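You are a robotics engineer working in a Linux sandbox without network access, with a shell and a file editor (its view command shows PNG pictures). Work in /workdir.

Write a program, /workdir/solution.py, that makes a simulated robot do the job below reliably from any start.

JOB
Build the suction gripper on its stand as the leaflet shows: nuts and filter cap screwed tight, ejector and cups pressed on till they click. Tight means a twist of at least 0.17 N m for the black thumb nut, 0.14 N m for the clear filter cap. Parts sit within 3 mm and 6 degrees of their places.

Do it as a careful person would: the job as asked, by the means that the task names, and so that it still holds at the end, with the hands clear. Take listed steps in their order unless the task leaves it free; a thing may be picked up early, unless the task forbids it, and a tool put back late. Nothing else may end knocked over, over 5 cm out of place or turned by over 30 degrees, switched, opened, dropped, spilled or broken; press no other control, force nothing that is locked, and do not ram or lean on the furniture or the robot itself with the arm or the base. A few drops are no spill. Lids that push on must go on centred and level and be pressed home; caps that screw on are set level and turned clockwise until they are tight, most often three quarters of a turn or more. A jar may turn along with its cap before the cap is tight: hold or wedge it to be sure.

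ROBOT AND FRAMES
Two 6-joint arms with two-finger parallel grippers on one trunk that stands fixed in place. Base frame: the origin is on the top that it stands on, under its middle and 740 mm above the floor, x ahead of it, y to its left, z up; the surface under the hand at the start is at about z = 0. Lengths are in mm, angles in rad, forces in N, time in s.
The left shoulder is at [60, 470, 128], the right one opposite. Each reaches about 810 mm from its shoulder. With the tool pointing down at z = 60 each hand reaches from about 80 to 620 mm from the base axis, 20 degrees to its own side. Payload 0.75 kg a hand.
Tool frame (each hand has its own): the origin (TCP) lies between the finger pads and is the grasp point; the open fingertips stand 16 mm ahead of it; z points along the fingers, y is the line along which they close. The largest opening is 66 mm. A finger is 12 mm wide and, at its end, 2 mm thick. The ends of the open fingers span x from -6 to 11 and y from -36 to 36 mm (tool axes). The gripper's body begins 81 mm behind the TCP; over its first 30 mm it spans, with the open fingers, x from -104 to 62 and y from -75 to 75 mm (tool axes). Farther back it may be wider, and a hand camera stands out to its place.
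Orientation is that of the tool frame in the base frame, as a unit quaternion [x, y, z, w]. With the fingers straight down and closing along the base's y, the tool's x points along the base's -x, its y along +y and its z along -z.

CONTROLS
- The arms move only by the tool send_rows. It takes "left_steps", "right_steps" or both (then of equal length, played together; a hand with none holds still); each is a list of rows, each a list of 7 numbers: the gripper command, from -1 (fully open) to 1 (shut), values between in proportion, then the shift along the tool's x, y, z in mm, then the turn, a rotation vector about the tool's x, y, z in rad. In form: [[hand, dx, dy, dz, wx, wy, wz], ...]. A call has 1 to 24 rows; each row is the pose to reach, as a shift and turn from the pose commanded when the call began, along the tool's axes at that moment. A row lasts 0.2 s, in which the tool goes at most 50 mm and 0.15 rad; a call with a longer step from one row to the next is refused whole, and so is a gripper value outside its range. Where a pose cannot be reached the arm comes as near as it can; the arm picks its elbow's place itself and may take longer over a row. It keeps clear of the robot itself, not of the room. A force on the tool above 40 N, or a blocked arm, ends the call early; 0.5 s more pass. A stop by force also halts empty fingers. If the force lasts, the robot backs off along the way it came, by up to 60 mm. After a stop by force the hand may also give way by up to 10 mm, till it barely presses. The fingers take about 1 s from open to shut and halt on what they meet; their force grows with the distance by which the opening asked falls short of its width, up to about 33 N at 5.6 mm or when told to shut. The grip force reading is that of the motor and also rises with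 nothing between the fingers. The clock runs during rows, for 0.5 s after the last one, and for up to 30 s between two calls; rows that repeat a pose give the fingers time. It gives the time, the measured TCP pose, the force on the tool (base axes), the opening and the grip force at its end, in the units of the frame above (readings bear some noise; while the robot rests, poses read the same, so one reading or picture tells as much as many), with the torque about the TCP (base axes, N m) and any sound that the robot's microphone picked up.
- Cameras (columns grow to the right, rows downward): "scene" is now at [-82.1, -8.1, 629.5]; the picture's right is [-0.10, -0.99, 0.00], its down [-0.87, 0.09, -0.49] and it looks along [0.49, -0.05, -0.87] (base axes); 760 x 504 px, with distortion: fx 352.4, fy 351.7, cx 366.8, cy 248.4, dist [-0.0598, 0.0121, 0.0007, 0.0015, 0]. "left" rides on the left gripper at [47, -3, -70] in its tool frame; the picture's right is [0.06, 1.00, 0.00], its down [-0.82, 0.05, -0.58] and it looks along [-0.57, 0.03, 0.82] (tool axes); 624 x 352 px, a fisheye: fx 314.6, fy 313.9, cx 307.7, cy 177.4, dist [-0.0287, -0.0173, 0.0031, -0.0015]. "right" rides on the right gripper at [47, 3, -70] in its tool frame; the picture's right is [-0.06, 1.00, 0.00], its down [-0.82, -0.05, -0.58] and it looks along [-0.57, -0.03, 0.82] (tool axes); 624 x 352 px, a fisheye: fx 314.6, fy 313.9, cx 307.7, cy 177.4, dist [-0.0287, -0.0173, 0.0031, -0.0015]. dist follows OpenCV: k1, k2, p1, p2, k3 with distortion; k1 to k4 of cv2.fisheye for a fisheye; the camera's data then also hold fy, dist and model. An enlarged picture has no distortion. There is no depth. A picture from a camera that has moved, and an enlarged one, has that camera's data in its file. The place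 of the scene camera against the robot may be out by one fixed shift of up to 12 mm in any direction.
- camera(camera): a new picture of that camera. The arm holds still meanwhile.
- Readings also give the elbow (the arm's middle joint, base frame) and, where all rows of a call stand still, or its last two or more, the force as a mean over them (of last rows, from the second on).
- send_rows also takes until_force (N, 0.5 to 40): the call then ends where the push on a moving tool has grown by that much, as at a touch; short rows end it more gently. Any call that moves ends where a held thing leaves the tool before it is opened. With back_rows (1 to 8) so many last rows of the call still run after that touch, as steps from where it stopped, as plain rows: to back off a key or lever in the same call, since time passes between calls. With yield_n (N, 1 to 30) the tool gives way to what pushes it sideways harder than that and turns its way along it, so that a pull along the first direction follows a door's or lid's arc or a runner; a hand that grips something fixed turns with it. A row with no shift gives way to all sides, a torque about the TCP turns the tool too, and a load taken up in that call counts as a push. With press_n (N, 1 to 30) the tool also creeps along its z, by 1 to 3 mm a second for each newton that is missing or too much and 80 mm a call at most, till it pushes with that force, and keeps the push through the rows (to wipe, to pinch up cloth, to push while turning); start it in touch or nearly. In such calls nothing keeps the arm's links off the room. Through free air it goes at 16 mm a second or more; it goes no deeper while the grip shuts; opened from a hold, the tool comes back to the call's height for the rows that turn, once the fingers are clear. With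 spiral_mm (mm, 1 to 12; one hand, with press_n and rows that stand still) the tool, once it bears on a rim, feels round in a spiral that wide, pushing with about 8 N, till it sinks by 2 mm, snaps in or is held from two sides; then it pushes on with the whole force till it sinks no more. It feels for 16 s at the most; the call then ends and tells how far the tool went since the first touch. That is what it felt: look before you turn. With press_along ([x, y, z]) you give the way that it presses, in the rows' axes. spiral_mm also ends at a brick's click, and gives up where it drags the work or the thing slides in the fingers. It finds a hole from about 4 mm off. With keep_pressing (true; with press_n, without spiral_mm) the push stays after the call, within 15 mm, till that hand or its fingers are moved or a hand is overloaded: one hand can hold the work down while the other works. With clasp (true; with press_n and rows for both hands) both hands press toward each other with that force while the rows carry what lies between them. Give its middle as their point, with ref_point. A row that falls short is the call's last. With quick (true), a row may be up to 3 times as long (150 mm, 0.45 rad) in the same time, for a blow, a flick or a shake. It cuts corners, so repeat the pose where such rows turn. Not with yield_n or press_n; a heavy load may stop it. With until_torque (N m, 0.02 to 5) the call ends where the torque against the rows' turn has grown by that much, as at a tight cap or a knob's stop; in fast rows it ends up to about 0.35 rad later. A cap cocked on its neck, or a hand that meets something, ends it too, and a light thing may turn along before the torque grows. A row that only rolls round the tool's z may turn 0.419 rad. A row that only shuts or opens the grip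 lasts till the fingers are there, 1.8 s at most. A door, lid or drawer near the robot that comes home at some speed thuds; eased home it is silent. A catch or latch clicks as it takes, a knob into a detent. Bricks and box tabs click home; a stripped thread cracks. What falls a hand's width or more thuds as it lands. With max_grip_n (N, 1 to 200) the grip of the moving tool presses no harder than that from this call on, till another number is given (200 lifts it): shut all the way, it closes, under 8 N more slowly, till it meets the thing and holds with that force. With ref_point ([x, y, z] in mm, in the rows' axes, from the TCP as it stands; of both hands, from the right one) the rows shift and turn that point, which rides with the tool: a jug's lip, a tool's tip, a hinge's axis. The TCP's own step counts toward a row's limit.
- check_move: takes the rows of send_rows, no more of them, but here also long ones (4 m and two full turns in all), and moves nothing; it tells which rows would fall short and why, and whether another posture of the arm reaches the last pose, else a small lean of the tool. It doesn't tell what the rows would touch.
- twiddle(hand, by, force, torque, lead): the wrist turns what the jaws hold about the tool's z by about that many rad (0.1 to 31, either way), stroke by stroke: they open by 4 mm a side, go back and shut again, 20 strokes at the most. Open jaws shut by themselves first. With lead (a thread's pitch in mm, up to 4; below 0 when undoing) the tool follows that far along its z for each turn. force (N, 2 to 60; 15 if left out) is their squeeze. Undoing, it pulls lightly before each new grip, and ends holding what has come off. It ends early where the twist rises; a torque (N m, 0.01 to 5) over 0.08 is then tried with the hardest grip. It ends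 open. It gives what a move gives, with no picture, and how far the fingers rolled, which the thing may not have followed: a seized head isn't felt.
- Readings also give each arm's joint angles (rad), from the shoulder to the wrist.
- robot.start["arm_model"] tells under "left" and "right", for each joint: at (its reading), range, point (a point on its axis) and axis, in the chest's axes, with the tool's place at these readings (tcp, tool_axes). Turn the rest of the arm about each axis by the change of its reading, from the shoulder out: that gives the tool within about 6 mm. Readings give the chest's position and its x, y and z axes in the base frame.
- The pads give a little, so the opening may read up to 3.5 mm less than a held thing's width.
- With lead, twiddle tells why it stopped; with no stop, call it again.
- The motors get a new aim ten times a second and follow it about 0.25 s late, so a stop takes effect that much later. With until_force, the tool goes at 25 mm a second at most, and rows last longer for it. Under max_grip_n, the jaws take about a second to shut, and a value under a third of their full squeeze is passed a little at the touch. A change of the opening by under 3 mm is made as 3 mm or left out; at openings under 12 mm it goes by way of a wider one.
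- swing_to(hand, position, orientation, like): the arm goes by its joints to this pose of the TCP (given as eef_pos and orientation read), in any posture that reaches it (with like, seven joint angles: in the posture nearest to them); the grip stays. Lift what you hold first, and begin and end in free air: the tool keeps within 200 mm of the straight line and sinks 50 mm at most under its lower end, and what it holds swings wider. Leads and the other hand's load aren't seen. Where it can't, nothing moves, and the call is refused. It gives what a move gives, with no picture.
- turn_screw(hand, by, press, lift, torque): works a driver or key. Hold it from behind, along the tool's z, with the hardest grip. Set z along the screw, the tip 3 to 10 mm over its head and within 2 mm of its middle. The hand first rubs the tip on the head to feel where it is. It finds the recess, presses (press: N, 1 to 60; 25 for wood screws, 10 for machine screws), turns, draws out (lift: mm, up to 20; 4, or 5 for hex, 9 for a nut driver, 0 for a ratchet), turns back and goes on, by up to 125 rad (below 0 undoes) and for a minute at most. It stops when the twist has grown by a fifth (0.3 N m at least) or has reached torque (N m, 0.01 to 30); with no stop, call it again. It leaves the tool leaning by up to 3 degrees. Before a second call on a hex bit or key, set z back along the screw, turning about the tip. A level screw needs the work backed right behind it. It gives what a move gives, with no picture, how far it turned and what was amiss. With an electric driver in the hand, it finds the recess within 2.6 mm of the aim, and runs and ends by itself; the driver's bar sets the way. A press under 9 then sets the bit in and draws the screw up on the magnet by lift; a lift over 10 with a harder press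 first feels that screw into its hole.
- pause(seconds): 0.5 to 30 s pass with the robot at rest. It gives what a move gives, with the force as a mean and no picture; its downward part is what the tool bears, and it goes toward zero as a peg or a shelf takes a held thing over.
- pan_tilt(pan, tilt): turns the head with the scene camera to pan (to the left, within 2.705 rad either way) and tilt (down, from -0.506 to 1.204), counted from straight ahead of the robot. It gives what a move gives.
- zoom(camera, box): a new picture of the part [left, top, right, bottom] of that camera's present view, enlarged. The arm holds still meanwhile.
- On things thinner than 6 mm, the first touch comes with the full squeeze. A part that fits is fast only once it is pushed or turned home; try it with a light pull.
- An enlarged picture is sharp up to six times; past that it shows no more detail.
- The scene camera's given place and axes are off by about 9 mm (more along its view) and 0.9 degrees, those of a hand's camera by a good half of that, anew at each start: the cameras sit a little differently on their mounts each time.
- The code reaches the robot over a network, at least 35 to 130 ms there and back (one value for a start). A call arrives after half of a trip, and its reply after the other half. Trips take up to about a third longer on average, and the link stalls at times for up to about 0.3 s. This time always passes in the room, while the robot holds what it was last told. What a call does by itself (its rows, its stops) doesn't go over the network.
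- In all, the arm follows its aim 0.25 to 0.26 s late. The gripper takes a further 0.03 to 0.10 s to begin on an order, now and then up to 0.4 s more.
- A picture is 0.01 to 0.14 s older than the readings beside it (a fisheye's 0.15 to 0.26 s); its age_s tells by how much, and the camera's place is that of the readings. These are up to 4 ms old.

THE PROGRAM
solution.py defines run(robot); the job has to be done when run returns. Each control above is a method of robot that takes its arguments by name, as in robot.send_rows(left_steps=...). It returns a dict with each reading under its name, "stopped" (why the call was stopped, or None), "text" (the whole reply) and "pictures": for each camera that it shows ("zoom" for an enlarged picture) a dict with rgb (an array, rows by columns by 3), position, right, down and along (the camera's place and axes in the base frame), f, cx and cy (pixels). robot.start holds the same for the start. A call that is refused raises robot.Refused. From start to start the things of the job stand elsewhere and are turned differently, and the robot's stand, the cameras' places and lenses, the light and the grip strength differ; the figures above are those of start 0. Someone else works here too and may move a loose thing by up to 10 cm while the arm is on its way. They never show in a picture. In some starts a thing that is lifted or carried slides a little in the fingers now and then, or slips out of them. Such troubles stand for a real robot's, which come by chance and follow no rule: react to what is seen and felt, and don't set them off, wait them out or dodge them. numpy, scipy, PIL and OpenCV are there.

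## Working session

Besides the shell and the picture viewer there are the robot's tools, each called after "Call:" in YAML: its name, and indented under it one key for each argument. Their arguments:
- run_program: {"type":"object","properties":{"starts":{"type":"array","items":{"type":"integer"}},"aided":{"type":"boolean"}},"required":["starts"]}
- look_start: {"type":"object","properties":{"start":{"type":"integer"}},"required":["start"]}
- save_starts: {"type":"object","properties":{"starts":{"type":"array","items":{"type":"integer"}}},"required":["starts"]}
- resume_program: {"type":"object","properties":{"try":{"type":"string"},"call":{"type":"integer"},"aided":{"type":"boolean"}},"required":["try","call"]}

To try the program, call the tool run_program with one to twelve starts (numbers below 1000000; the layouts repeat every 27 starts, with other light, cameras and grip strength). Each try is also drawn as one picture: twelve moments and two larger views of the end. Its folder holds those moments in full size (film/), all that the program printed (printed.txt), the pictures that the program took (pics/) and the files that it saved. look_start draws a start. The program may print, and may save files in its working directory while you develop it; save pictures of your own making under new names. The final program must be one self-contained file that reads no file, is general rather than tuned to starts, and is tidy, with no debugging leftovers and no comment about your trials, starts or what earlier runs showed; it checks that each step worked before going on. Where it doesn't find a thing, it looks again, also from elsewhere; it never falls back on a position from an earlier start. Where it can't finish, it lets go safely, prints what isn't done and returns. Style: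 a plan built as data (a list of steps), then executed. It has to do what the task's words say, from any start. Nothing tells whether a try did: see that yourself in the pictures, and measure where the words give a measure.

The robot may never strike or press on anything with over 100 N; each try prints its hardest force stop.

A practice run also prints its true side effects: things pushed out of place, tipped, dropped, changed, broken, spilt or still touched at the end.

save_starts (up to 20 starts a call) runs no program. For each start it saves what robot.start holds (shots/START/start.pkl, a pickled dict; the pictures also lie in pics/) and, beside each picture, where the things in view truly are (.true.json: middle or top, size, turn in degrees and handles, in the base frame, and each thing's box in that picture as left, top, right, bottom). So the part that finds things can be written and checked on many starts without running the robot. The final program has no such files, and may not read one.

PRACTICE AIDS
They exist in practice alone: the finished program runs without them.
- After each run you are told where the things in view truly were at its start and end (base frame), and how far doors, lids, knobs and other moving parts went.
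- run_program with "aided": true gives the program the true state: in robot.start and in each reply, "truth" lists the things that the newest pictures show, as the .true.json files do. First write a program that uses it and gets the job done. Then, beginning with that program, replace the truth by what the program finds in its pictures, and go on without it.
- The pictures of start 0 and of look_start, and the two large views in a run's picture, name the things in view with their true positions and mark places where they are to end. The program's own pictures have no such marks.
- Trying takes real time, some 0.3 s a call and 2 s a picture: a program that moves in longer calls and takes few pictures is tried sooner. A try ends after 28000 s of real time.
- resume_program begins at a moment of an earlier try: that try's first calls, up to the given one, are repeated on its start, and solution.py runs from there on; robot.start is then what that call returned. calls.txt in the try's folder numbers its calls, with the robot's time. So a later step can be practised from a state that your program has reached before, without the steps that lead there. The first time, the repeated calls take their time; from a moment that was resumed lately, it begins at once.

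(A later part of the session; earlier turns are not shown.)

```bash
cd /workdir; cat src/00_head.py src/10_geometry.py src/20_solids.py src/25_drawings.py
```

```text
"""Builds the suction gripper on its stand, as its leaflet shows.

The head camera surveys the bench and the hand cameras correct the arms' readings. Each part is found by fitting
its drawing to the pictures, stood up if it lies, measured in the fingers, lined up by sight and then pushed or
screwed home. PLAN, at the end, lists the steps; each is checked before the next one begins.
"""
import collections
import contextlib
import functools
import itertools

import cv2
import numpy as np
from scipy.linalg import block_diag
from scipy.spatial import ConvexHull
from scipy.spatial.transform import Rotation

DEGREE = np.pi / 180
# ---------------------------------------------------------------- rigid motions

UP = np.array([0.0, 0.0, 1.0])


def rot(vector):
    return cv2.Rodrigues(np.asarray(vector, float))[0]


def rot_x(angle):
    return rot([angle, 0.0, 0.0])


def rot_y(angle):
    return rot([0.0, angle, 0.0])


def rot_z(angle):
    return rot([0.0, 0.0, angle])


def turn_of(matrix):
    return Rotation.from_matrix(matrix[:3, :3]).as_rotvec()


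def frame(turn=None, place=(0.0, 0.0, 0.0)):
    pose = np.eye(4)
    if turn is not None:
        pose[:3, :3] = turn
    pose[:3, 3] = place
    return pose


def shift(x=0.0, y=0.0, z=0.0):
    return frame(None, (x, y, z))


def raised(poses, height):
    return shift(z=height) @ poses


def inverse(pose):
    return frame(pose[:3, :3].T, -pose[:3, :3].T @ pose[:3, 3])


def apply(pose, points):
    return np.asarray(points, float) @ pose[:3, :3].T + pose[:3, 3]


def nudged(pose, step):
    """The pose after a small shift and turn along its own axes."""
    return pose @ frame(rot(step[3:]), step[:3])


def offset(pose, origin):
    """Shift and turn from origin to pose, along the axes of origin."""
    relative = inverse(origin) @ pose
    return np.r_[relative[:3, 3], turn_of(relative)]


def gap(pose, origin):
    """Shift and turn from origin to pose, along the base's axes."""
    return np.r_[pose[:3, 3] - origin[:3, 3], turn_of(pose[:3, :3] @ origin[:3, :3].T)]


def unit(vectors):
    vectors = np.asarray(vectors, float)
    return vectors / np.maximum(np.linalg.norm(vectors, axis=-1, keepdims=True), 1e-9)


def norm(vector):
    return float(np.linalg.norm(vector))


def wrap(angle):
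    return (angle + np.pi) % (2 * np.pi) - np.pi


def angle_between(a, b):
    return float(np.arccos(np.clip(unit(a) @ unit(b), -1, 1)))


def swing(a, b):
    """The shortest turn that takes direction a to direction b."""
    axis = np.cross(a, b)
    if norm(axis) < 1e-9:
        axis = np.cross(a, [0.6, 0.8, 0.01])
    return rot(unit(axis) * angle_between(a, b))


def tilt_of(pose):
    return angle_between(pose[:3, 2], UP)


def heading(vector):
    return float(np.arctan2(vector[1], vector[0]))
# ---------------------------------------------------------------- solids and their edges

PAINTS = ("plain", "red", "yellow", "blue", "pink", "dark", "light", "grey")


class Prism:
    """A convex solid, given by its corners."""

    def __init__(self, corners, paint="plain"):
        self.paint = PAINTS.index(paint)
        self.corners = np.array(corners, float)
        hull = ConvexHull(self.corners)
        planes = hull.equations
        self.planes = planes[np.unique(planes.round(3), axis=0, return_index=True)[1]]
        self.faces, self.lines = self.corners[hull.simplices], []
        for face, neighbours in enumerate(hull.neighbors):
            for other in neighbours[neighbours > face]:
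                if planes[face, :3] @ planes[other, :3] < 0.97:
                    a, b = np.intersect1d(hull.simplices[face], hull.simplices[other])
                    self.lines.append((self.corners[a], self.corners[b], planes[face], planes[other]))

    def edges(self, eye, step):
        for a, b, one, other in self.lines:
            facing = [plane[:3] @ eye + plane[3] > 0 for plane in (one, other)]
            if any(facing):
                yield line_edge(a, b, unit(one[:3] + other[:3]), step, 0 if all(facing) else self.paint)

    def hides(self, points, rays):
        height = points @ self.planes[:, :3].T + self.planes[:, 3]
        rate = rays @ self.planes[:, :3].T
        cut = -height / np.where(np.abs(rate) < 1e-9, 1e-9, rate)
        enter = np.where(rate <= -1e-9, cut, 0).max(1)
        return np.maximum(enter, 0) < np.where(rate > -1e-9, cut, 1).min(1)

    def skin(self, step):
        patches = []
        for face in self.faces:
            sides = np.linalg.norm(np.roll(face, 1, 0) - np.roll(face, -1, 0), axis=1)
            corner, a, b = np.roll(face, -sides.argmax(), 0)
            u, v = np.meshgrid(*[np.linspace(0, 1, int(norm(end - corner) / step) + 2) for end in (a, b)])
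            inside = u + v < 1.001
            patches.append(corner + np.outer(u[inside], a - corner) + np.outer(v[inside], b - corner))
        return np.unique(np.vstack(patches).round(2), axis=0)


def block(x, y, z, paint="plain"):
    return Prism([(a, b, c) for a in x for b in y for c in z], paint)


class Lathe:
    """A solid of revolution about an upright axis; its outline is a rising list of (radius, height).

    Seen from the side, the creases of a shiny one are lost in its highlight.
    """

    def __init__(self, outline, paint="plain", at=(0.0, 0.0), shiny=False):
        self.paint, self.shiny = PAINTS.index(paint), shiny
        self.outline = np.array(outline, float)
        self.at = np.r_[at, 0.0]
        low, high = self.outline[:-1], self.outline[1:]
        rising = high[:, 1] - low[:, 1] > 1e-3
        self.low, self.high = low[rising], high[rising]
        self.slope = (self.high[:, 0] - self.low[:, 0]) / (self.high[:, 1] - self.low[:, 1])
        along = unit(high - low)
        self.normals = np.vstack([[0, -1], np.c_[along[:, 1], -along[:, 0]], [0, 1]])

    def edges(self, eye, step):
        eye = eye - self.at
        for (radius, z), below, above in zip(self.outline, self.normals, self.normals[1:]):
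            if below @ above < 0.9:
                points, tangents, radial = circle(radius, z, step)
                sight = eye - points
                facing = [(radial * sight).sum(1) * n[0] + sight[:, 2] * n[1] > 0 for n in (below, above)]
                out = unit(below + above)
                seen = facing[0] | facing[1]
                if self.shiny and abs(eye[2] - z) < 0.45 * norm(eye):
                    seen = (facing[0] != facing[1]) & (radial @ unit(eye) < 0.8)
                paint = np.where(facing[0] & facing[1], 0, self.paint)
                yield points[seen] + self.at, tangents[seen], (radial * out[0] + UP * out[1])[seen], paint[seen]
        away, bearing = max(np.hypot(eye[0], eye[1]), 1e-6), heading(eye)
        for low, high, slope in zip(self.low, self.high, self.slope):
            cosine = (low[0] + slope * (eye[2] - low[1])) / away
            if abs(cosine) < 1:
                for side in (-1, 1):
                    angle = bearing + side * np.arccos(cosine)
                    radial = np.array([np.cos(angle), np.sin(angle), 0.0])
                    a, b = (self.at + radial * r + UP * z for r, z in (low, high))
                    yield line_edge(a, b, unit(radial - UP * slope), step, self.paint)

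    def hides(self, points, rays):
        points = points - self.at
        climb = np.where(np.abs(rays[:, 2:]) < 1e-6, 1e-6, rays[:, 2:])
        a, b = (self.low[:, 1] - points[:, 2:]) / climb, (self.high[:, 1] - points[:, 2:]) / climb
        first, last = np.maximum(np.minimum(a, b), 0), np.minimum(np.maximum(a, b), 1)
        radius, growth = self.low[:, 0] + self.slope * (points[:, 2:] - self.low[:, 1]), self.slope * climb
        square = (rays[:, :2] ** 2).sum(1)[:, None] - growth ** 2
        linear = (rays[:, :2] * points[:, :2]).sum(1)[:, None] - radius * growth
        fixed = (points[:, :2] ** 2).sum(1)[:, None] - radius ** 2
        nearest = np.clip(-linear / np.maximum(square, 1e-9), first, last)
        least = np.min([square * t * t + 2 * linear * t + fixed for t in (first, last, nearest)], 0)
        return ((least < 0) & (first < last)).any(1)

    def skin(self, step):
        rings = []
        closed = np.vstack([[0.5, self.outline[0, 1]], self.outline, [0.5, self.outline[-1, 1]]])
        for a, b in zip(closed, closed[1:]):
            for share in np.linspace(0, 1, int(norm(b - a) / step) + 1, endpoint=False):
                rings.append(circle(*(a + share * (b - a)), step)[0])
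        return np.vstack(rings) + self.at


class Opening:
    """The rim of a round hole or a square pocket in a level face."""

    def __init__(self, at, size, paint="plain", facing=1):
        self.at, self.size, self.paint, self.facing = np.array(at, float), size, PAINTS.index(paint), facing

    def edges(self, eye, step):
        if (eye[2] - self.at[2]) * self.facing < 0.15 * norm(eye - self.at):
            return
        lift = UP * self.facing * 0.3
        if np.isscalar(self.size):
            points, tangents, radial = circle(self.size, 0.0, step / 1.5)
            yield points + self.at, tangents, unit(lift - radial), np.full(len(points), self.paint)
        else:
            corners = np.array([[1, 1, 0], [-1, 1, 0], [-1, -1, 0], [1, -1, 0]]) * np.r_[self.size, 0]
            for a, b in zip(corners, np.roll(corners, -1, 0)):
                yield line_edge(a + self.at, b + self.at, unit(lift - unit(a + b)), step, self.paint)


def circle(radius, z, step):
    angles = np.linspace(0, 2 * np.pi, max(8, int(2 * np.pi * radius / step)), endpoint=False)
    radial = np.c_[np.cos(angles), np.sin(angles), np.zeros(len(angles))]
    return radial * radius + UP * z, np.c_[-radial[:, 1], radial[:, 0], radial[:, 2]], radial


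def line_edge(a, b, out, step, paint):
    count = max(1, int(norm(b - a) / step))
    shares = (np.arange(count)[:, None] + 0.5) / count
    return a + shares * (b - a), np.tile(unit(b - a), (count, 1)), np.tile(out, (count, 1)), np.full(count, paint)


class Shape:
    """A rigid thing made of solids and openings; its rough solids take up room, but their edges aren't sought."""

    def __init__(self, *pieces, rough=(), spacing=2.5):
        self.pieces = pieces
        self.solids = [piece for piece in (*pieces, *rough) if not isinstance(piece, Opening)]
        self.skin = np.vstack([solid.skin(spacing) for solid in self.solids])
        self.dots = np.vstack([solid.skin(2.5 * spacing) for solid in self.solids])
        self.low, self.high = self.skin.min(0), self.skin.max(0)
        self.middle = (self.low + self.high) / 2
        self.radius = float(np.linalg.norm(self.skin - self.middle, axis=1).max())

    def edges(self, eye, step):
        """Points, tangents, outward directions and paints of the edges that face the eye."""
        found = [edge for piece in self.pieces for edge in piece.edges(eye, step)]
        return [np.concatenate(column) for column in zip(*found)]

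    def hides(self, points, eye):
        rays = eye - points
        share = np.clip(((self.middle - points) * rays).sum(1) / (rays ** 2).sum(1), 0, 1)
        near = np.linalg.norm(points + share[:, None] * rays - self.middle, axis=1) < self.radius + 1
        hidden = np.zeros(len(points), bool)
        if near.any():
            hidden[near] = np.any([solid.hides(points[near], rays[near]) for solid in self.solids], 0)
        return hidden


class Squashed:
    """A soft shape that is pressed flatter along one direction."""

    def __init__(self, shape, across):
        self.shape, self.middle, self.radius = shape, shape.middle, shape.radius
        self.forth = shift(*shape.middle) @ frame(np.eye(3) - 0.2 * np.outer(across, across)) @ shift(*-shape.middle)
        self.back = np.linalg.inv(self.forth)

    def edges(self, eye, step):
        points, tangents, outs, paints = self.shape.edges(apply(self.back, eye), step)
        return apply(self.forth, points), tangents @ self.forth[:3, :3].T, outs, paints

    def hides(self, points, eye):
        return self.shape.hides(apply(self.back, points), apply(self.back, eye))


class Body:
    """A shape at a pose."""

    def __init__(self, shape, pose):
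        self.shape, self.pose = shape, pose

    @property
    def middle(self):
        return apply(self.pose, self.shape.middle)

    @property
    def skin(self):
        return apply(self.pose, self.shape.skin)
# ---------------------------------------------------------------- drawings (mm; z is up as built)

PIN_PLACES = ((-43.0, 0.0), (81.0, -20.0))
STUD_PLACES = ((-104.0, 0.0), (18.0, 0.0))
PLUNGER_PLACES = ((-68.0, 16.0), (-18.0, 16.0), (-68.0, -16.0), (-18.0, -16.0))
BOSS_PLACE, POCKET_PLACE = (101.0, 0.0), (59.0, 5.0)
STAND_TOP = 28.0

STAND = Shape(
    block((-108, 107), (-45, 45), (0, 10.6), "grey"),
    block((-93, -23), (-24, 24), (10.6, 27), "light"),
    block((47, 97), (-27, 24), (10.6, 27), "light"),
    block((-130.6, 130.2), (-13, 13), (0, 2.3), "grey"),
    *[Lathe([(3, 27), (3, 40.2), (1.3, 43)], at=place) for place in PIN_PLACES])
MANIFOLD = Shape(
    block((-121, 121), (-28, 28), (0, 20), "blue"),
    Lathe([(12, 20), (12, 27), (11, 28), (3, 28), (3, 37.5), (1.6, 40)], at=BOSS_PLACE),
    *[Lathe([(7, 20), (7, 23), (3, 23), (3, 44), (2, 46)], at=place) for place in STUD_PLACES],
    *[Opening((*place, 20), 5.35) for place in PLUNGER_PLACES],
    *[Opening((*place, 20), 3.5) for place in PIN_PLACES],
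    Opening((*POCKET_PLACE, 20), (5.4, 12.4)))
KEEPER = Shape(
    block((-74, 74), (-26, 26), (0, 8), "light"),
    *[Opening((x, y, 8), 5.5) for x in (-25, 25) for y in (-16, 16)],
    *[Opening((x, 0, 8), 3.5) for x in (-61, 61)])
KEEPER_REST = Shape(block((-60, 60), (-17, 17), (0, 12), "pink"))
LONG_TRAY = Shape(
    block((-120, 120), (-30, 30), (0, 14), "pink"),
    Opening((-2, 0, 14), 8.0), Opening((100, 5, 14), (6.0, 13.0)))
WIDE_TRAY = Shape(
    block((-95, 95), (-45, 45), (0, 18), "pink"),
    *[Opening((x, y, 18), radius) for x in (-69, -23, 23, 69) for y, radius in ((24, 8.0), (-24, 5.7))])
PLUNGER = Shape(
    Lathe([(4.2, 0), (5, 1), (5, 12), (8, 12), (8, 15), (5, 15), (5, 29)], "yellow", shiny=True),
    Lathe([(4.8, 29), (4.8, 42)], shiny=True),
    Lathe([(5, 42), (5, 44.5), (3, 46), (3, 52.7), (1.6, 55)], "yellow", shiny=True))
NUT = Shape(Lathe([(7, 0), (7, 5), (11.8, 5), (11.8, 14.7)], "dark"),
            Opening((0, 0, 14.7), 3.2), Opening((0, 0, 0), 4.0, facing=-1))
FILTER = Shape(Lathe([(7, 0), (7, 22)], "grey"), Opening((0, 0, 22), 3.5), Opening((0, 0, 0), 3.5, facing=-1))
CAP = Shape(Lathe([(16.3, 0), (16.3, 13.4)], "dark"), Lathe([(15.9, 13.4), (15.9, 34.3)], "grey"),
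            Opening((0, 0, 0), 12.5, facing=-1), rough=[Lathe([(12, 34), (12, 36)])])
CUP = Shape(Lathe([(7, 0), (7, 11), (10.5, 14), (8.1, 17), (10.5, 20), (8.1, 22.5), (11, 27)], "red"),
            Opening((0, 0, 0), 3.2, facing=-1))
EJECTOR = Shape(
    block((-9, 9), (-20, 20), (8, 37), "grey"), block((-5, 5), (-7, 17), (0, 8), "dark"),
    Lathe([(6.9, 37), (6.9, 55.5)], "yellow", at=(0, 9.7)),
    Lathe([(5.2, 37), (5.2, 44), (4.3, 44), (4.3, 53)], at=(0, -10.7)),
    Lathe([(4.6, 53), (4.6, 56)], "blue", at=(0, -10.7)))
LEAFLET = Shape(Prism([(x, y, z) for x in (-210, 210) for y, z in ((0, 0), (146, 265), (193, 0))], "grey"), spacing=3)
ARM_BASE = Shape(
    Prism([(a * x, b * y, z) for x, y in ((101.6, 42.1), (42.1, 101.6))
           for a in (-1, 1) for b in (-1, 1) for z in (0, 7.5)], "dark"),
    block((-140, -60), (-55.3, 55.3), (0, 7.5), "dark"),
    rough=[Lathe([(68, 7), (68, 128)]), block((-200, -62), (-47, 47), (0, 70))], spacing=3)
ARM_GUARD = Shape(Lathe([(116, 0), (116, 70)]), spacing=3)
MAST = Shape(
    Lathe([(54, 0), (54, 12)], at=(4, 0)), block((-42, 46), (-42, 42), (0, 70)),
    Prism([(x, y, z) for x, z in ((-40, 70), (30, 70), (-125, 420), (-60, 420)) for y in (-24, 24)]), spacing=3)


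@functools.cache
def hand_shape(opening):
    """A hand in its tool frame, with its fingers so many mm apart."""
    blade = [(x, y, z) for z, xs, ys in ((16, (-1.6, 8.5), (0, 1.5)), (-25, (-16.5, 16.5), (4.3, 19.3)))
             for x in xs for y in ys]
    root = [(x, y, z) for z, half, outer in ((-24, 16.5, 20), (-38, 24, 29), (-81, 30, 29))
            for x in (-half, half) for y in (4.5, outer)]
    blades, roots = ([Prism([(x, side * (y + opening / 2), z) for x, y, z in corners], "dark") for side in (-1, 1)]
                     for corners in (blade, root))
    spur = Prism([(x, y, z) for x, z in ((-102, -96), (-64, -114), (-73, -134), (-111, -117)) for y in (-21, 21)])
    palm = [block((-28, 28), (-66, 66), (-105, -81)), block((-32, 32), (-32, 32), (-200, -105)), spur]
    return Shape(*blades, rough=[*roots, *palm], spacing=16)


@functools.cache
def hand_points(opening):
    """Points on the fingers' blades, and on the rest of the hand with its camera."""
    solids = [*hand_shape(opening).solids, block((32, 62), (-14, 14), (-105, -62))]
    return [np.vstack([solid.skin(step) for solid in group]) for group, step in ((solids[:2], 5), (solids[2:], 18))]
```

```bash
cd /workdir; cat src/30_views.py
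```

```text
# ---------------------------------------------------------------- pictures and model fitting

BENCH_COLOUR = np.array([135.0, 152.0, 141.0])
FAINTEST_EDGE = 0.09
DRAWS = np.vstack([np.zeros(6), np.random.default_rng(0).normal(size=(3000, 6))])


def neutral(warm, cool):
    return [(0.055 + 0.6 * warm + 0.4 * cool) / 0.06, (0.13 - warm) / 0.1, (cool + 0.2) / 0.1, (0.25 - cool) / 0.1]


# Each test takes log(red / green), log(blue / green) and the log of the brightness against the bench's.
PAINT_TESTS = {
    "red": lambda warm, cool, level: [(warm - 2 * cool - 0.6) / 0.35, (warm - 0.42) / 0.2],
    "yellow": lambda warm, cool, level: [(-0.33 - cool) / 0.25, (0.45 - warm) / 0.2, (warm + 0.08) / 0.1],
    "blue": lambda warm, cool, level: [(cool - warm - 0.4) / 0.3],
    "pink": lambda warm, cool, level: [(warm - 0.12) / 0.12, (cool + 0.02) / 0.06, (0.65 - warm) / 0.2],
    "dark": lambda warm, cool, level: [(-0.66 - level) / 0.4, (0.2 - np.abs(warm)) / 0.15, (0.2 - np.abs(cool)) / 0.15],
    "light": lambda warm, cool, level: [(level + 0.2) / 0.3, *neutral(warm, cool)],
    "grey": lambda warm, cool, level: neutral(warm, cool),
    "bench": lambda warm, cool, level: [-neutral(warm, cool)[0], (0.08 - cool) / 0.1, (cool + 0.3) / 0.1],
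}


class View:
    """An enlarged (pinhole) picture, with the pose of its camera in the base frame and what rides with it."""

    def __init__(self, picture, pose, balance=(1.0, 1.0, 1.0)):
        self.rgb = picture["rgb"].astype(np.float32) * np.float32(balance)
        self.f, self.centre = picture["f"], np.array([picture["cx"], picture["cy"]])
        self.size = np.array(self.rgb.shape[1::-1])
        self.pose, self.riders = pose, []
        self.tone = cv2.GaussianBlur(np.sqrt(self.rgb + 4), (0, 0), 0.8)
        self.maps = {}

    @property
    def covers(self):
        return [Body(rider.shape, self.pose @ rider.pose) for rider in self.riders]

    def white_balance(self):
        """The gains that give the bench top its usual colour."""
        r, g, b = colours = np.log(self.rgb[::3, ::3].reshape(-1, 3).T + 6)
        green = (g - 0.6 * r - 0.4 * b > 0.04) & (b - r < 0.35) & (g > 4.2)
        return BENCH_COLOUR / (np.exp(np.median(colours[:, green], 1)) - 6) if green.mean() > 0.05 else np.ones(3)

    def project(self, points):
        local = apply(inverse(self.pose), points)
        return local[..., :2] / np.maximum(local[..., 2:], 1e-3) * self.f + self.centre

    def rays(self, pixels):
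        flat = (np.asarray(pixels, float) - self.centre) / self.f
        return np.concatenate([flat, np.ones_like(flat[..., :1])], -1) @ self.pose[:3, :3].T

    def on_level(self, pixels, z):
        rays = self.rays(pixels)
        return self.pose[:3, 3] + rays * (z - self.pose[2, 3]) / np.minimum(rays[..., 2:], -1e-3)

    def scale(self, point):
        """Pixels per mm at this point."""
        return self.f / max(apply(inverse(self.pose), point)[2], 20.0)

    def holds(self, pixels, margin=3):
        return ((pixels > margin) & (pixels < self.size - 1 - margin)).all(-1)

    def behind(self, points, body, depth=0.0):
        """Which points the body hides, if they lay deeper by so much along their lines of sight."""
        back, eye = inverse(body.pose), self.pose[:3, 3]
        return body.shape.hides(apply(back, points + depth * unit(points - eye)), apply(back, eye))

    def share_seen(self, body, others):
        """How much of the body lies in the picture, with nothing known in front of it."""
        points = apply(body.pose, body.shape.dots)
        seen = self.holds(self.project(points))
        for other in (*others, *self.covers):
            if other is not body and seen.any():
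                seen &= ~self.behind(points, other, -2.0)
        return seen.mean()

    def paint(self, name):
        """How much each pixel looks like this paint, from 0 to 1."""
        if "colour" not in self.maps:
            r, g, b = cv2.split(np.log(cv2.GaussianBlur(self.rgb, (0, 0), 1.0) + 6))
            self.maps["colour"] = r - g, b - g, (r + g + b) / 3 - np.log(BENCH_COLOUR.mean() + 6)
        if name not in self.maps:
            self.maps[name] = np.clip(np.minimum.reduce(PAINT_TESTS[name](*self.maps["colour"])) + 0.5, 0, 1)
        return self.maps[name]

    def grain(self, blur):
        """The direction (as a doubled angle) and clarity of the edges round each pixel."""
        blur = 1.5 ** round(np.log(max(blur, 1)) / np.log(1.5))
        if "grain" not in self.maps:
            gx, gy = (cv2.Sobel(self.tone, cv2.CV_32F, a, 1 - a, scale=1 / 8) for a in (1, 0))
            xx, yy, xy = (cv2.transform(a * b, np.ones((1, 3))) for a, b in ((gx, gx), (gy, gy), (gx, gy)))
            self.maps["grain"] = np.dstack([xx - yy, 2 * xy]) / (xx + yy + 0.15 ** 2)[..., None]
        if blur not in self.maps:
            self.maps[blur] = cv2.GaussianBlur(self.maps["grain"], (0, 0), blur) * max(1, blur / 2)
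        return self.maps[blur]

    def edges(self, body, others=(), step=6.0):
        """The body's edges that this view should show: local points, pixels, outward normals, paints."""
        local_eye = apply(inverse(body.pose), self.pose[:3, 3])
        spacing = max(step / self.scale(body.middle), body.shape.radius / 90)
        points, tangents, outs, paints = body.shape.edges(local_eye, spacing)
        world = apply(body.pose, points)
        pixels = self.project(world)
        keep = np.flatnonzero(self.holds(pixels))
        keep = keep[~body.shape.hides((points + 0.25 * outs)[keep], local_eye)]
        lifted = apply(body.pose, points + 0.25 * outs)
        for other in (*others, *self.covers):
            if other is not body and len(keep):
                keep = keep[~self.behind(lifted[keep], other)]
        along = self.project(world[keep] + 0.1 * tangents[keep] @ body.pose[:3, :3].T) - pixels[keep]
        normals = unit(along[:, ::-1] * [1, -1])
        outward = ((self.project(lifted[keep]) - pixels[keep]) * normals).sum(1)
        return points[keep], pixels[keep], normals * np.where(outward < 0, -1, 1)[:, None], paints[keep]

    def sample(self, image, pixels):
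        return cv2.remap(image, pixels.astype(np.float32), None, cv2.INTER_LINEAR, borderMode=cv2.BORDER_REPLICATE)

    def steps_across(self, pixels, normals, reach):
        """The three clearest steps in tone along each normal: their offsets and strengths."""
        offsets = np.arange(-reach - 2, reach + 3.0)
        line = pixels[:, None] + offsets[:, None] * normals[:, None]
        aside = (normals[:, ::-1] * [1, -1])[:, None] * 1.3
        tones = sum(self.sample(self.tone, line + k * aside) for k in (-1, 0, 1)) / 3
        slope = np.linalg.norm(tones[:, 2:] - tones[:, :-2], axis=2) / 2
        before, middle, after = slope[:, :-2], slope[:, 1:-1], slope[:, 2:]
        peaks = np.where((middle >= before) & (middle > after), middle, 0)
        place = offsets[2:-2] + 0.5 * (before - after) / np.minimum(before - 2 * middle + after, -1e-6)
        best = np.argsort(-peaks, 1)[:, :3]
        strength = np.take_along_axis(peaks, best, 1)
        strength[(strength < FAINTEST_EDGE) | (strength < 0.25 * strength[:, :1])] = 0
        return np.take_along_axis(place, best, 1), strength


class Sketch:
    """The edges that one picture shows of a body, pinned to its shape, by which it can be followed."""

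    def __init__(self, view, body):
        points, pixels, normals, _ = view.edges(body, step=3.0)
        places, strengths = view.steps_across(pixels, normals, 3) if len(points) else np.zeros((2, 0, 1))
        relative, clear = inverse(view.pose) @ body.pose, strengths[:, 0] > 0.2
        outs, tangents = (np.c_[flat, 0 * points[:, 0]] @ relative[:3, :3] for flat in (normals, normals[:, ::-1] * [1, -1]))
        points = points + outs * places[:, :1] * apply(relative, points)[:, 2:] / view.f
        self.marks = points[clear], tangents[clear], outs[clear], np.zeros(clear.sum(), int)
        self.middle, self.radius = body.shape.middle, body.shape.radius
        self.score = max(score(view, Body(self, body.pose)), 0.2)

    def edges(self, eye, step):
        return self.marks

    @staticmethod
    def hides(points, eye):
        return np.zeros(len(points), bool)


def stiffness(spread):
    """Information matrix of independent spreads (mm, mm, mm, degrees, degrees, degrees)."""
    return np.diag(1 / (np.array(spread, float) * [1, 1, 1, DEGREE, DEGREE, DEGREE]) ** 2)


def fit(views, bodies, free, others=(), reaches=(10, 5, 3), anchors=None):
    """Move the free bodies and views until the bodies' edges lie on the edges in the pictures.

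    free maps a body or view to the information matrix, along its own axes, that ties it to its anchor, or else
    to its present pose. Returns the joint information matrix.
    """
    movers = list(free)
    anchors = [(anchors or {}).get(mover, mover.pose) for mover in movers]
    prior = block_diag(*free.values())
    information = prior
    for reach in reaches:
        marks = []
        for view in views:
            for body in bodies:
                points, pixels, normals, _ = view.edges(body, (*bodies, *others))
                if len(points):
                    places, strengths = view.steps_across(pixels, normals, reach)
                    levels = (pixels * normals).sum(1)[:, None] + places
                    marks.append((view, body, points, normals, levels, strengths))
        for width in np.geomspace(reach * 1.3, max(reach * 0.45, 1.4), 5):
            information = prior.copy()
            pull = prior @ np.concatenate([offset(m.pose, a) for m, a in zip(movers, anchors)])
            for view, body, points, normals, levels, strengths in marks:
                relative = inverse(view.pose) @ body.pose
                local = apply(relative, points)
                flat = local[:, :2] / local[:, 2:]
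                misses = ((flat * view.f + view.centre) * normals).sum(1)[:, None] - levels
                trust = np.clip(1 - (misses / width) ** 2, 0, 1) ** 2 * np.minimum(strengths / 0.35, 1)
                pick = trust.argmax(1)[:, None]
                miss, weight = (np.take_along_axis(v, pick, 1)[:, 0] for v in (misses, trust))
                slope = np.c_[normals, -(normals * flat).sum(1)] * view.f / local[:, 2:]
                rows = np.zeros((len(points), 6 * len(movers)))
                if body in free:
                    own, k = slope @ relative[:3, :3], 6 * movers.index(body)
                    rows[:, k:k + 6] = np.c_[own, np.cross(points, own)]
                if view in free:
                    k = 6 * movers.index(view)
                    rows[:, k:k + 6] = -np.c_[slope, np.cross(local, slope)]
                weight = weight / (0.35 * width) ** 2 * min(1, 80 / max(weight.sum(), 1))
                information += rows.T @ (rows * weight[:, None])
                pull += rows.T @ (miss * weight)
            step = -np.linalg.solve(information, pull)
            for k, mover in enumerate(movers):
                mover.pose = nudged(mover.pose, step[6 * k:6 * k + 6])
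    return information


def camera_pose(picture):
    axes = np.c_[picture["right"], picture["down"], picture["along"]]
    return frame(Rotation.from_matrix(axes).as_matrix(), picture["position"])


def stitched(pictures):
    """One picture made of enlargements from a camera that stood still."""
    f = np.mean([picture["f"] for picture in pictures])
    spans = np.array([(np.array([(0, 0), p["rgb"].shape[1::-1]]) - [p["cx"], p["cy"]]) * f / p["f"] for p in pictures])
    low = spans[:, 0].min(0)
    width, height = (spans[:, 1].max(0) - low).astype(int)
    canvas = np.zeros((height, width, 3), np.uint8)
    for picture, (corner, _) in zip(pictures, spans):
        placing = np.c_[np.eye(2) * f / picture["f"], corner - low]
        cv2.warpAffine(picture["rgb"], placing, (width, height), canvas, cv2.INTER_LINEAR, cv2.BORDER_TRANSPARENT)
    return dict(pictures[0], rgb=canvas, f=f, cx=-low[0], cy=-low[1])


def agreement(view, bodies, moves, blur, others=()):
    """For each rigid move of the bodies, how well their edges and paints agree with the picture (1 is perfect)."""
    marks = [view.edges(body, (*bodies, *others)) for body in bodies]
    points = np.vstack([apply(body.pose, mark[0]) for body, mark in zip(bodies, marks)])
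    normals, paints = (np.concatenate([mark[k] for mark in marks]) for k in (2, 3))
    if len(points) < 4:
        return np.zeros(len(moves))
    seen = (inverse(view.pose) @ moves).astype(np.float32)
    local = points.astype(np.float32) @ seen[:, :3, :3].transpose(0, 2, 1) + seen[:, None, :3, 3]
    pixels = local[..., :2] / np.maximum(local[..., 2:], 1) * np.float32(view.f) + view.centre.astype(np.float32)
    weights = np.c_[normals[:, 0] ** 2 - normals[:, 1] ** 2, 2 * normals[:, 0] * normals[:, 1]].astype(np.float32)
    lines = (np.einsum("mpk,pk->mp", view.sample(view.grain(blur), pixels), weights) * view.holds(pixels)).sum(1)
    contrast = 0
    for paint in set(paints) - {0}:
        edge, out = pixels[:, paints == paint], normals[paints == paint].astype(np.float32) * (1.5 + blur)
        inside, outside = (view.sample(view.paint(PAINTS[paint]), edge + way * out) for way in (-1, 1))
        contrast = contrast + (inside - 0.7 * outside).sum(1)
    return 0.6 * lines / (len(points) + 6) + 0.5 * contrast / ((paints > 0).sum() + 4)


def score(view, body, others=()):
    return float(agreement(view, [body], np.eye(4)[None], np.clip(0.5 * view.scale(body.middle), 1, 1.5), others)[0])


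def shifts(reach, step):
    """Moves that cover a level disc."""
    marks = np.arange(-round(reach / step), round(reach / step) + 1) * step
    return np.array([shift(x, y) for x in marks for y in marks if np.hypot(x, y) <= reach + step / 2])


def tied(body, spread, axes=np.eye(3)):
    """The information matrix for a body whose middle may shift and turn by these spreads along the given axes."""
    turn = axes.T @ body.pose[:3, :3]
    lever = np.cross(np.eye(3), body.shape.middle).T
    motion = np.block([[turn, turn @ lever], [0 * turn, turn]])
    return motion.T @ stiffness(spread) @ motion


def locate(view, bodies, mover, information, others=(), loose=()):
    """Find the pose of the mover, which is the view or the one body, within the spread that its information allows.

    Loose bodies may give a little meanwhile. Returns the bodies' agreement there, and the information then.
    """
    start, root = mover.pose, np.linalg.cholesky(np.linalg.inv(information))
    middles = np.array([body.middle for body in bodies])
    depth = max(np.linalg.norm(middles - view.pose[:3, 3], axis=1).min(), 80)
    lever = depth if mover is view else mover.shape.radius
    spread = np.linalg.norm(root * np.repeat([1, lever], 3)[:, None]) * view.f / depth / 1.5
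    best, share = np.zeros(6), 1.3
    while share * spread > 2.5:
        draws = best + share * DRAWS[:3000 if share > 1 and spread > 10 else 900]
        steps = draws @ root.T
        nudges = np.tile(np.eye(4), (len(steps), 1, 1))
        nudges[:, :3, :3], nudges[:, :3, 3] = Rotation.from_rotvec(steps[:, 3:]).as_matrix(), steps[:, :3]
        moves = mover.pose @ np.linalg.inv(start @ nudges) if mover is view else start @ nudges @ inverse(mover.pose)
        scores = agreement(view, bodies, moves, np.clip(share * spread / 4, 1.5, 8), others)
        choice = (scores - 0.003 * (draws ** 2).sum(1)).argmax()
        best, mover.pose, share = draws[choice], start @ nudges[choice], share * 0.42
    kept = {body: body.pose for body in loose}
    free = {mover: information} | {body: tied(body, (0.8, 0.8, 0.2, 0.05, 0.05, 0.25)) for body in loose}
    known = fit([view], bodies, free, others, (6, 4, 2), {mover: start})
    result = float(agreement(view, bodies, np.eye(4)[None], 1.5, others)[0])
    for body, pose in kept.items():
        body.pose = pose
    return result, np.linalg.inv(np.linalg.inv(known)[:6, :6])


def pursue(view, body, spreads, axes, others, enough):
    """Fit a body that is about where it is thought to be, within ever wider spreads till its score is enough."""
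    start, tries = body.pose, []
    for spread in spreads:
        body.pose = start
        result, _ = locate(view, [body], body, tied(body, spread, axes), others)
        tries.append((result - 0.08 * enough * len(tries), result, body.pose))
        if result > enough:
            break
    _, result, body.pose = max(tries, key=lambda entry: entry[0])
    _DEV['tries'] = [round(t[1], 2) for t in tries]  #DEV
    return result
```

```bash
cd /workdir; cat src/35_things.py
```

```text
# ---------------------------------------------------------------- kinds of things, and finding them

ROUND = 24
FAINT_SCORE, POOR_SCORE, FAIR_SCORE, GOOD_SCORE = 0.25, 0.34, 0.45, 0.58
BACKBOARD = 130


class Kind:
    """A kind of thing: its shape, the patch of paint that gives it away, and the ways in which it may lie.

    These are its usual rests on a level top, its odd ones, and its leans against something else.
    """

    def __init__(self, name, shape, paint, patch, mark, count=1, rests=(np.eye(3),), odd=(), leans=(), folds=1, lift=0):
        self.name, self.shape, self.count, self.folds, self.lift = name, shape, count, folds, lift
        self.paint, self.patch, self.mark = paint, np.array(patch), np.array(mark, float)
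        self.small, self.soft = shape.radius < 50, shape is CUP
        self.rests, self.odd, self.leans = ([self.resting(turn) for turn in turns] for turns in (rests, odd, leans))
        self.leaning = (5, 5, 6, *[min(350 / shape.radius, 12)] * 3)

    def resting(self, turn):
        """The pose with this turn that has its lowest point at z = 0 and its middle over the origin."""
        middle = turn @ self.shape.middle
        return frame(turn, (-middle[0], -middle[1], -(self.shape.skin @ turn[2]).min()))

    def steady(self, pose):
        """Whether a level top alone would hold it so."""
        return any(abs(tilt_of(pose) - tilt_of(rest)) < 4 * DEGREE for rest in self.rests + self.odd)

    def turned(self, rest, step):
        """The rest in all the headings that can be told apart."""
        folds = self.folds if abs(rest[2, 2]) > 0.99 else 1
        return [frame(rot_z(yaw * DEGREE)) @ rest for yaw in np.arange(0, 360 / folds, step)]

    def like(self, pose, other):
        """Of the poses that look the same as this one, the nearest to the other."""
        turn = pose[:3, :3].T @ other[:3, :3]
        spin, step = np.arctan2(turn[1, 0] - turn[0, 1], turn[0, 0] + turn[1, 1]), 2 * np.pi / self.folds
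        return pose @ frame(rot_z(spin if self.folds == ROUND else round(spin / step) * step))

    def squared(self, pose):
        """A pose that looks the same; a round thing's y axis is made level."""
        side = np.cross(UP, pose[:3, 2]) if abs(pose[2, 2]) < 0.995 else np.array([0.0, 1.0, 0.0])
        return self.like(pose, frame(swing(pose[:3, 1], unit(side)) @ pose[:3, :3])) if self.folds == ROUND else pose


def tipped(*degrees):
    return [rot_x(angle * DEGREE) for angle in degrees]


KINDS = {kind.name: kind for kind in (
    Kind("leaflet", LEAFLET, "grey", (420, 40), (0, 20, 0)),
    Kind("manifold", MANIFOLD, "blue", (242, 62), (0, 0, 12), leans=tipped(0)),
    Kind("stand", STAND, "grey", (215, 94), (0, 0, 7)),
    Kind("wide tray", WIDE_TRAY, "pink", (192, 98), (0, 0, 10)),
    Kind("long tray", LONG_TRAY, "pink", (242, 66), (0, 0, 8)),
    Kind("keeper", KEEPER, "light", (148, 52), (0, 0, 8), leans=tipped(0), folds=2, lift=12),
    Kind("ejector", EJECTOR, "yellow", (14, 14), (0, 9.7, 47), 1,
         [rot_y(np.pi / 2), rot_y(-np.pi / 2), np.eye(3)], tipped(90, -90)),
    Kind("cup", CUP, "red", (20, 20), (0, 0, 15), 4, tipped(0, 88, 180), (), tipped(60, 120), ROUND),
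    Kind("plunger", PLUNGER, "yellow", (14, 14), (0, 0, 15), 4, tipped(0), tipped(96), tipped(30, 55, 78, 114, 135), ROUND),
    Kind("cap", CAP, "grey", (32, 32), (0, 0, 20), 1, tipped(0), tipped(92, 180), (), ROUND),
    Kind("nut", NUT, "dark", (20, 20), (0, 0, 10), 2, tipped(0, 90, 180), (), tipped(45), ROUND),
    Kind("filter", FILTER, "light", (14, 14), (0, 0, 17), 1, tipped(0), tipped(90), (), ROUND))}


class Thing(Body):
    def __init__(self, kind, pose):
        super().__init__(kind.shape, pose)
        self.kind, self.origin, self.score, self.fitted, self.lost = kind, pose, 0.0, False, False


class Relief:
    """The height of what stands on the bench, cell by cell."""

    CELL, CORNER, SIZE = 2.0, np.array([-260.0, -760.0]), (540, 760)

    def __init__(self, bodies):
        heights = np.zeros(self.SIZE, np.float32)
        for body in bodies:
            skin = body.skin
            np.maximum.at(heights, self.cells(skin), skin[:, 2].astype(np.float32))
        self.widened = {0: cv2.morphologyEx(heights, cv2.MORPH_CLOSE, np.ones((3, 3), np.uint8))}

    def cells(self, points):
        cells = ((points[..., :2] - self.CORNER) / self.CELL + 0.5).astype(int)
        return tuple(np.clip(cells[..., k], 0, size - 1) for k, size in enumerate(self.SIZE))

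    def grown(self, margin):
        """The greatest height within the margin of each cell; a margin below 0 gives the least."""
        if margin not in self.widened:
            size = 2 * round(abs(margin) / self.CELL) + 1
            disc = cv2.getStructuringElement(cv2.MORPH_ELLIPSE if size < 30 else cv2.MORPH_RECT, (size, size))
            self.widened[margin] = (cv2.dilate if margin > 0 else cv2.erode)(self.widened[0], disc)
        return self.widened[margin]

    def at(self, points, margin=0):
        return self.grown(margin)[self.cells(points)]


def level_grid(middle, reach, cell):
    marks = np.arange(-reach, reach + cell / 2, cell)
    return np.stack(np.meshgrid(marks + middle[0], marks + middle[1], middle[2:], indexing="ij"), -1)[:, :, 0]


def patches(view, kind, middle, reach):
    """Where the picture shows a patch of the kind's paint and size: points and headings, the clearest first."""
    cell = 2.0 if kind.small else 4.0
    grid = level_grid((*middle[:2], kind.mark[2] + kind.lift), reach, cell)
    pixels = view.project(grid)
    paint = view.sample(view.paint(kind.paint), pixels) * view.holds(pixels)
    inner, outer = (tuple(((kind.patch[::-1] + rim) / cell / 2).astype(int) * 2 + 1) for rim in (-2, 6 * cell))
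    share, size, found = np.prod(inner) / np.prod(outer), len(grid), []
    for yaw in (0,) if kind.small else range(0, 180, 3):
        turning = cv2.getRotationMatrix2D(((size - 1) / 2,) * 2, -yaw, 1)
        turned = cv2.warpAffine(paint, turning, (size, size))
        inside = cv2.blur(turned, inner)
        contrast = inside - 0.85 * (cv2.blur(turned, outer) - share * inside) / (1 - share)
        peaks = (contrast > 0.22) & (contrast >= cv2.dilate(contrast, np.ones((9, 9))))
        for row, column in np.argwhere(peaks):
            point = grid[size // 2, size // 2] + rot_z(yaw * DEGREE) @ (grid[row, column] - grid[size // 2, size // 2])
            found.append((contrast[row, column], point, yaw * DEGREE))
    return [(point, yaw) for _, point, yaw in sorted(found, key=lambda entry: -entry[0])]


class Bench:
    """Everything known about the bench and what stands on it."""

    def __init__(self):
        self.fixtures = [Body(ARM_BASE, shift(*shoulder[:2])) for shoulder in SHOULDERS.values()]
        self.fixtures.append(Body(MAST, np.eye(4)))
        self.things, self.low, self.high = [], Relief.CORNER, np.array([800.0, 750.0])
        self.mistakes, self.leads = [], []

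    def bodies(self, without=()):
        return [body for body in self.fixtures + self.things if body not in without]

    def named(self, name):
        return [thing for thing in self.things if thing.kind.name == name]

    def loose(self, name):
        return [thing for thing in self.named(name) if not thing.fitted]

    def beside(self, things):
        """The loose small parts that may keep the fingers from any of these things."""
        return [other for other in self.things if other.kind.small and not other.fitted and other not in things
                and any(np.linalg.norm(thing.skin - other.middle, axis=1).min() < 45 for thing in things)]

    def landmarks(self):
        return [thing for thing in self.things if not thing.kind.small and thing.kind.name != "leaflet"]

    def relief(self, without=()):
        """The relief of all that is known and of the room that the arms keep clear, with a wall and a backboard."""
        relief = Relief(self.bodies(without) + [Body(ARM_GUARD, base.pose) for base in self.fixtures[:2]])
        far, right = relief.cells(np.array([self.high[0], self.low[1]]))
        relief.widened[0][far:], relief.widened[0][:, :right] = BACKBOARD, 2000
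        return relief

    def trace(self, view):
        """Take the edges of the bench top from a picture of all of it."""
        grid = level_grid((300, 0, 0), 760, 4)
        pixels = view.project(grid)
        green = (view.sample(view.paint("bench"), pixels) > 0.6) & view.holds(pixels)
        green = cv2.morphologyEx(green.astype(np.uint8), cv2.MORPH_OPEN, np.ones((7, 7), np.uint8))
        _, labels, sizes, _ = cv2.connectedComponentsWithStats(cv2.dilate(green, np.ones((25, 25), np.uint8)))
        top = grid[(green > 0) & (labels == 1 + sizes[1:, cv2.CC_STAT_AREA].argmax())][:, :2]
        self.low, self.high = top.min(0), top.max(0)

    def inset(self, points):
        """How far points lie inside the bench's edges."""
        return np.minimum(points[..., :2] - self.low, self.high - points[..., :2]).min(-1)

    def candidates(self, view, kind, known, middle=(280, 0), reach=680, rare=False):
        """Things of this kind that the picture may show among the known bodies, each with its score."""
        slabs = [body for body in known if isinstance(body, Thing) and not body.kind.small]
        ground = Relief(slabs)
        tops = {round(body.pose[2, 3] + solid.corners[:, 2].max()) for body in slabs
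                for solid in body.shape.solids if isinstance(solid, Prism)}
        levels = sorted(top for top in tops | {0} if top < 70) if kind.small or rare else [kind.lift]
        screens = [body for body in (*known, *view.covers) if body not in slabs or body.kind.name == "leaflet"]
        found, tried, wanted = [], [], kind.count - sum(body in known for body in self.named(kind.name))
        for point, yaw in patches(view, kind, middle, reach):
            if len(tried) > (24 if kind.small else 8) or sum(thing.score > GOOD_SCORE for thing in found) >= wanted:
                break
            if (self.inset(point) < (3 if kind.small else 50) or any(norm(point - other) < 0.6 * kind.patch[1] for other in tried)
                    or any(view.behind(point[None], body, 40 * kind.small)[0] for body in screens)):
                continue
            tried.append(point)
            near = [body for body in known if norm(body.middle - point) < body.shape.radius + kind.shape.radius + 90]
            guesses = []
            for rest, level in itertools.product(kind.odd + kind.leans if rare else kind.rests, levels):
                mark = view.on_level(view.project(point), level + apply(rest, kind.mark)[2])
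                if (kind.small or rare) and not ground.at(mark, -14) - 2 < level < ground.at(mark, 14) + 2:
                    continue
                turns = kind.turned(rest, 300 / kind.shape.radius) if kind.small else [frame(rot_z(yaw + a)) for a in (0, np.pi)]
                poses = [shift(*(mark - apply(turn, kind.mark))) @ turn for turn in turns]
                guesses.append(self.best_guess(view, kind, poses, near))
                guesses[-1].score -= self.misfit(guesses[-1], ground) / 2
            guesses = [guess for guess in sorted(guesses, key=lambda guess: -guess.score)[:4]
                       if guess.score > 0.27 - 0.05 * rare]
            for thing in guesses:
                leaning = rare and not (kind.small and kind.steady(thing.pose))
                lift, lean = (kind.shape.radius / 14, 8) if leaning else (0.05, 0.05)
                if rare and kind.small:
                    locate(view, [thing], thing, tied(thing, (2, 2, lift / 2, lean / 2, lean / 2, 5)), near)
                fit([view], [thing], {thing: tied(thing, (4, 4, lift, lean, lean, 10))}, near, (7, 4, 2))
                thing.score = score(view, thing, near) - 0.02 * rare - 0.05 * leaning - self.misfit(thing, ground)
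            if guesses:
                found.append(max(guesses, key=lambda guess: guess.score))
                screens += [found[-1]] * (found[-1].score > GOOD_SCORE)
        return found

    @staticmethod
    def best_guess(view, kind, poses, near):
        scale, step = view.scale(poses[0][:3, 3]), 2.0 if kind.small else 3.0
        moves, best = shifts(8 * step, step), Thing(kind, poses[0])
        for pose in poses:
            scores = agreement(view, [Body(kind.shape, pose)], moves, 0.6 * step * scale, near)
            if scores.max() > best.score:
                best.pose, best.score = moves[scores.argmax()] @ pose, scores.max()
        return best

    @staticmethod
    def misfit(thing, ground):
        """A penalty for sinking into what is known, or for floating beside it."""
        skin = thing.skin
        sunk = (ground.at(skin, -2) - skin[:, 2]).max()
        afloat = skin[:, 2].min() - ground.at(thing.middle, 4) if thing.kind.small else 0
        return float(np.clip(max(sunk, afloat) - 2.5, 0, 6) * 0.04)

    def lacks(self, kind):
        return len(self.named(kind.name)) < kind.count

    def mistrust(self, thing):
        """Note that a closer look, or the fingers, didn't find this thing as it was thought to be."""
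        self.mistakes.append(Thing(thing.kind, thing.pose))

    def credit(self, thing):
        """The thing's score, less something for each time that its like was seen at this place by mistake."""
        return thing.score - 0.08 * sum(other.kind is thing.kind and norm(other.middle - thing.middle) < 12
                                        for other in self.mistakes)

    def add_best(self, view, candidates, hinted):
        """Take in the best candidates that overlap nothing, up to each kind's count; faint ones are kept as leads."""
        for thing in sorted(candidates + hinted, key=self.credit, reverse=True):
            peers = [other for other in self.things if other.kind.small == thing.kind.small
                     and not (thing in hinted and other.fitted and other.kind is not thing.kind)]
            taken = any(overlap(view, thing, other) or other.fitted and overlap(view, other, thing) for other in peers)
            if self.credit(thing) > FAINT_SCORE and self.lacks(thing.kind) and not taken:
                (self.things if self.credit(thing) > FAIR_SCORE else self.leads).append(thing)

    def borne_out(self, view, hints):
        """Things that the picture may show right where these guesses are, each with its score."""
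        known, found = self.bodies(), []
        for hint in hints:
            if self.lacks(hint.kind) and view.share_seen(hint, known) > 0.3:
                thing = Thing(hint.kind, hint.pose)
                thing.score = pursue(view, thing, [(1.5, 1.5, 3, 1, 1, 1), hint.kind.leaning], np.eye(3), known, 0.8)
                found += [thing] * (norm(gap(thing.pose, hint.pose)[:2]) < 7)
        return found

    def find(self, view, kinds, hints=(), **region):
        """Take in the missing things of these kinds that the picture shows; large ones first, unlikely ones last."""
        groups = [[kind] for kind in kinds if not kind.small] + [[kind for kind in kinds if kind.small]]
        hinted = self.borne_out(view, hints)
        for group, rare in itertools.product(groups, (False, True)):
            found = [thing for kind in group if self.lacks(kind)
                     for thing in self.candidates(view, kind, self.bodies(), rare=rare, **region)]
            self.add_best(view, found, [thing for thing in hinted
                                        if thing.kind in group and (self.credit(thing) < GOOD_SCORE) == rare])

    def update(self, view, hints):
        """Drop the loose things that are gone from their places, and find them again."""
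        self.things, self.leads = [thing for thing in self.things if not thing.lost], []
        known = self.bodies()
        self.things = [thing for thing in self.things
                       if thing.fitted or score(view, thing, known) > GOOD_SCORE or view.share_seen(thing, known) < 0.4]
        self.find(view, KINDS.values(), hints)


def overlap(view, thing, other):
    """Whether the picture shows the thing's mark, or most of it, in the same place as the other."""
    shared = view.behind(apply(thing.pose, np.vstack([thing.kind.mark, thing.shape.dots])), other, 80)
    return shared[0] or shared.mean() > 0.5
```

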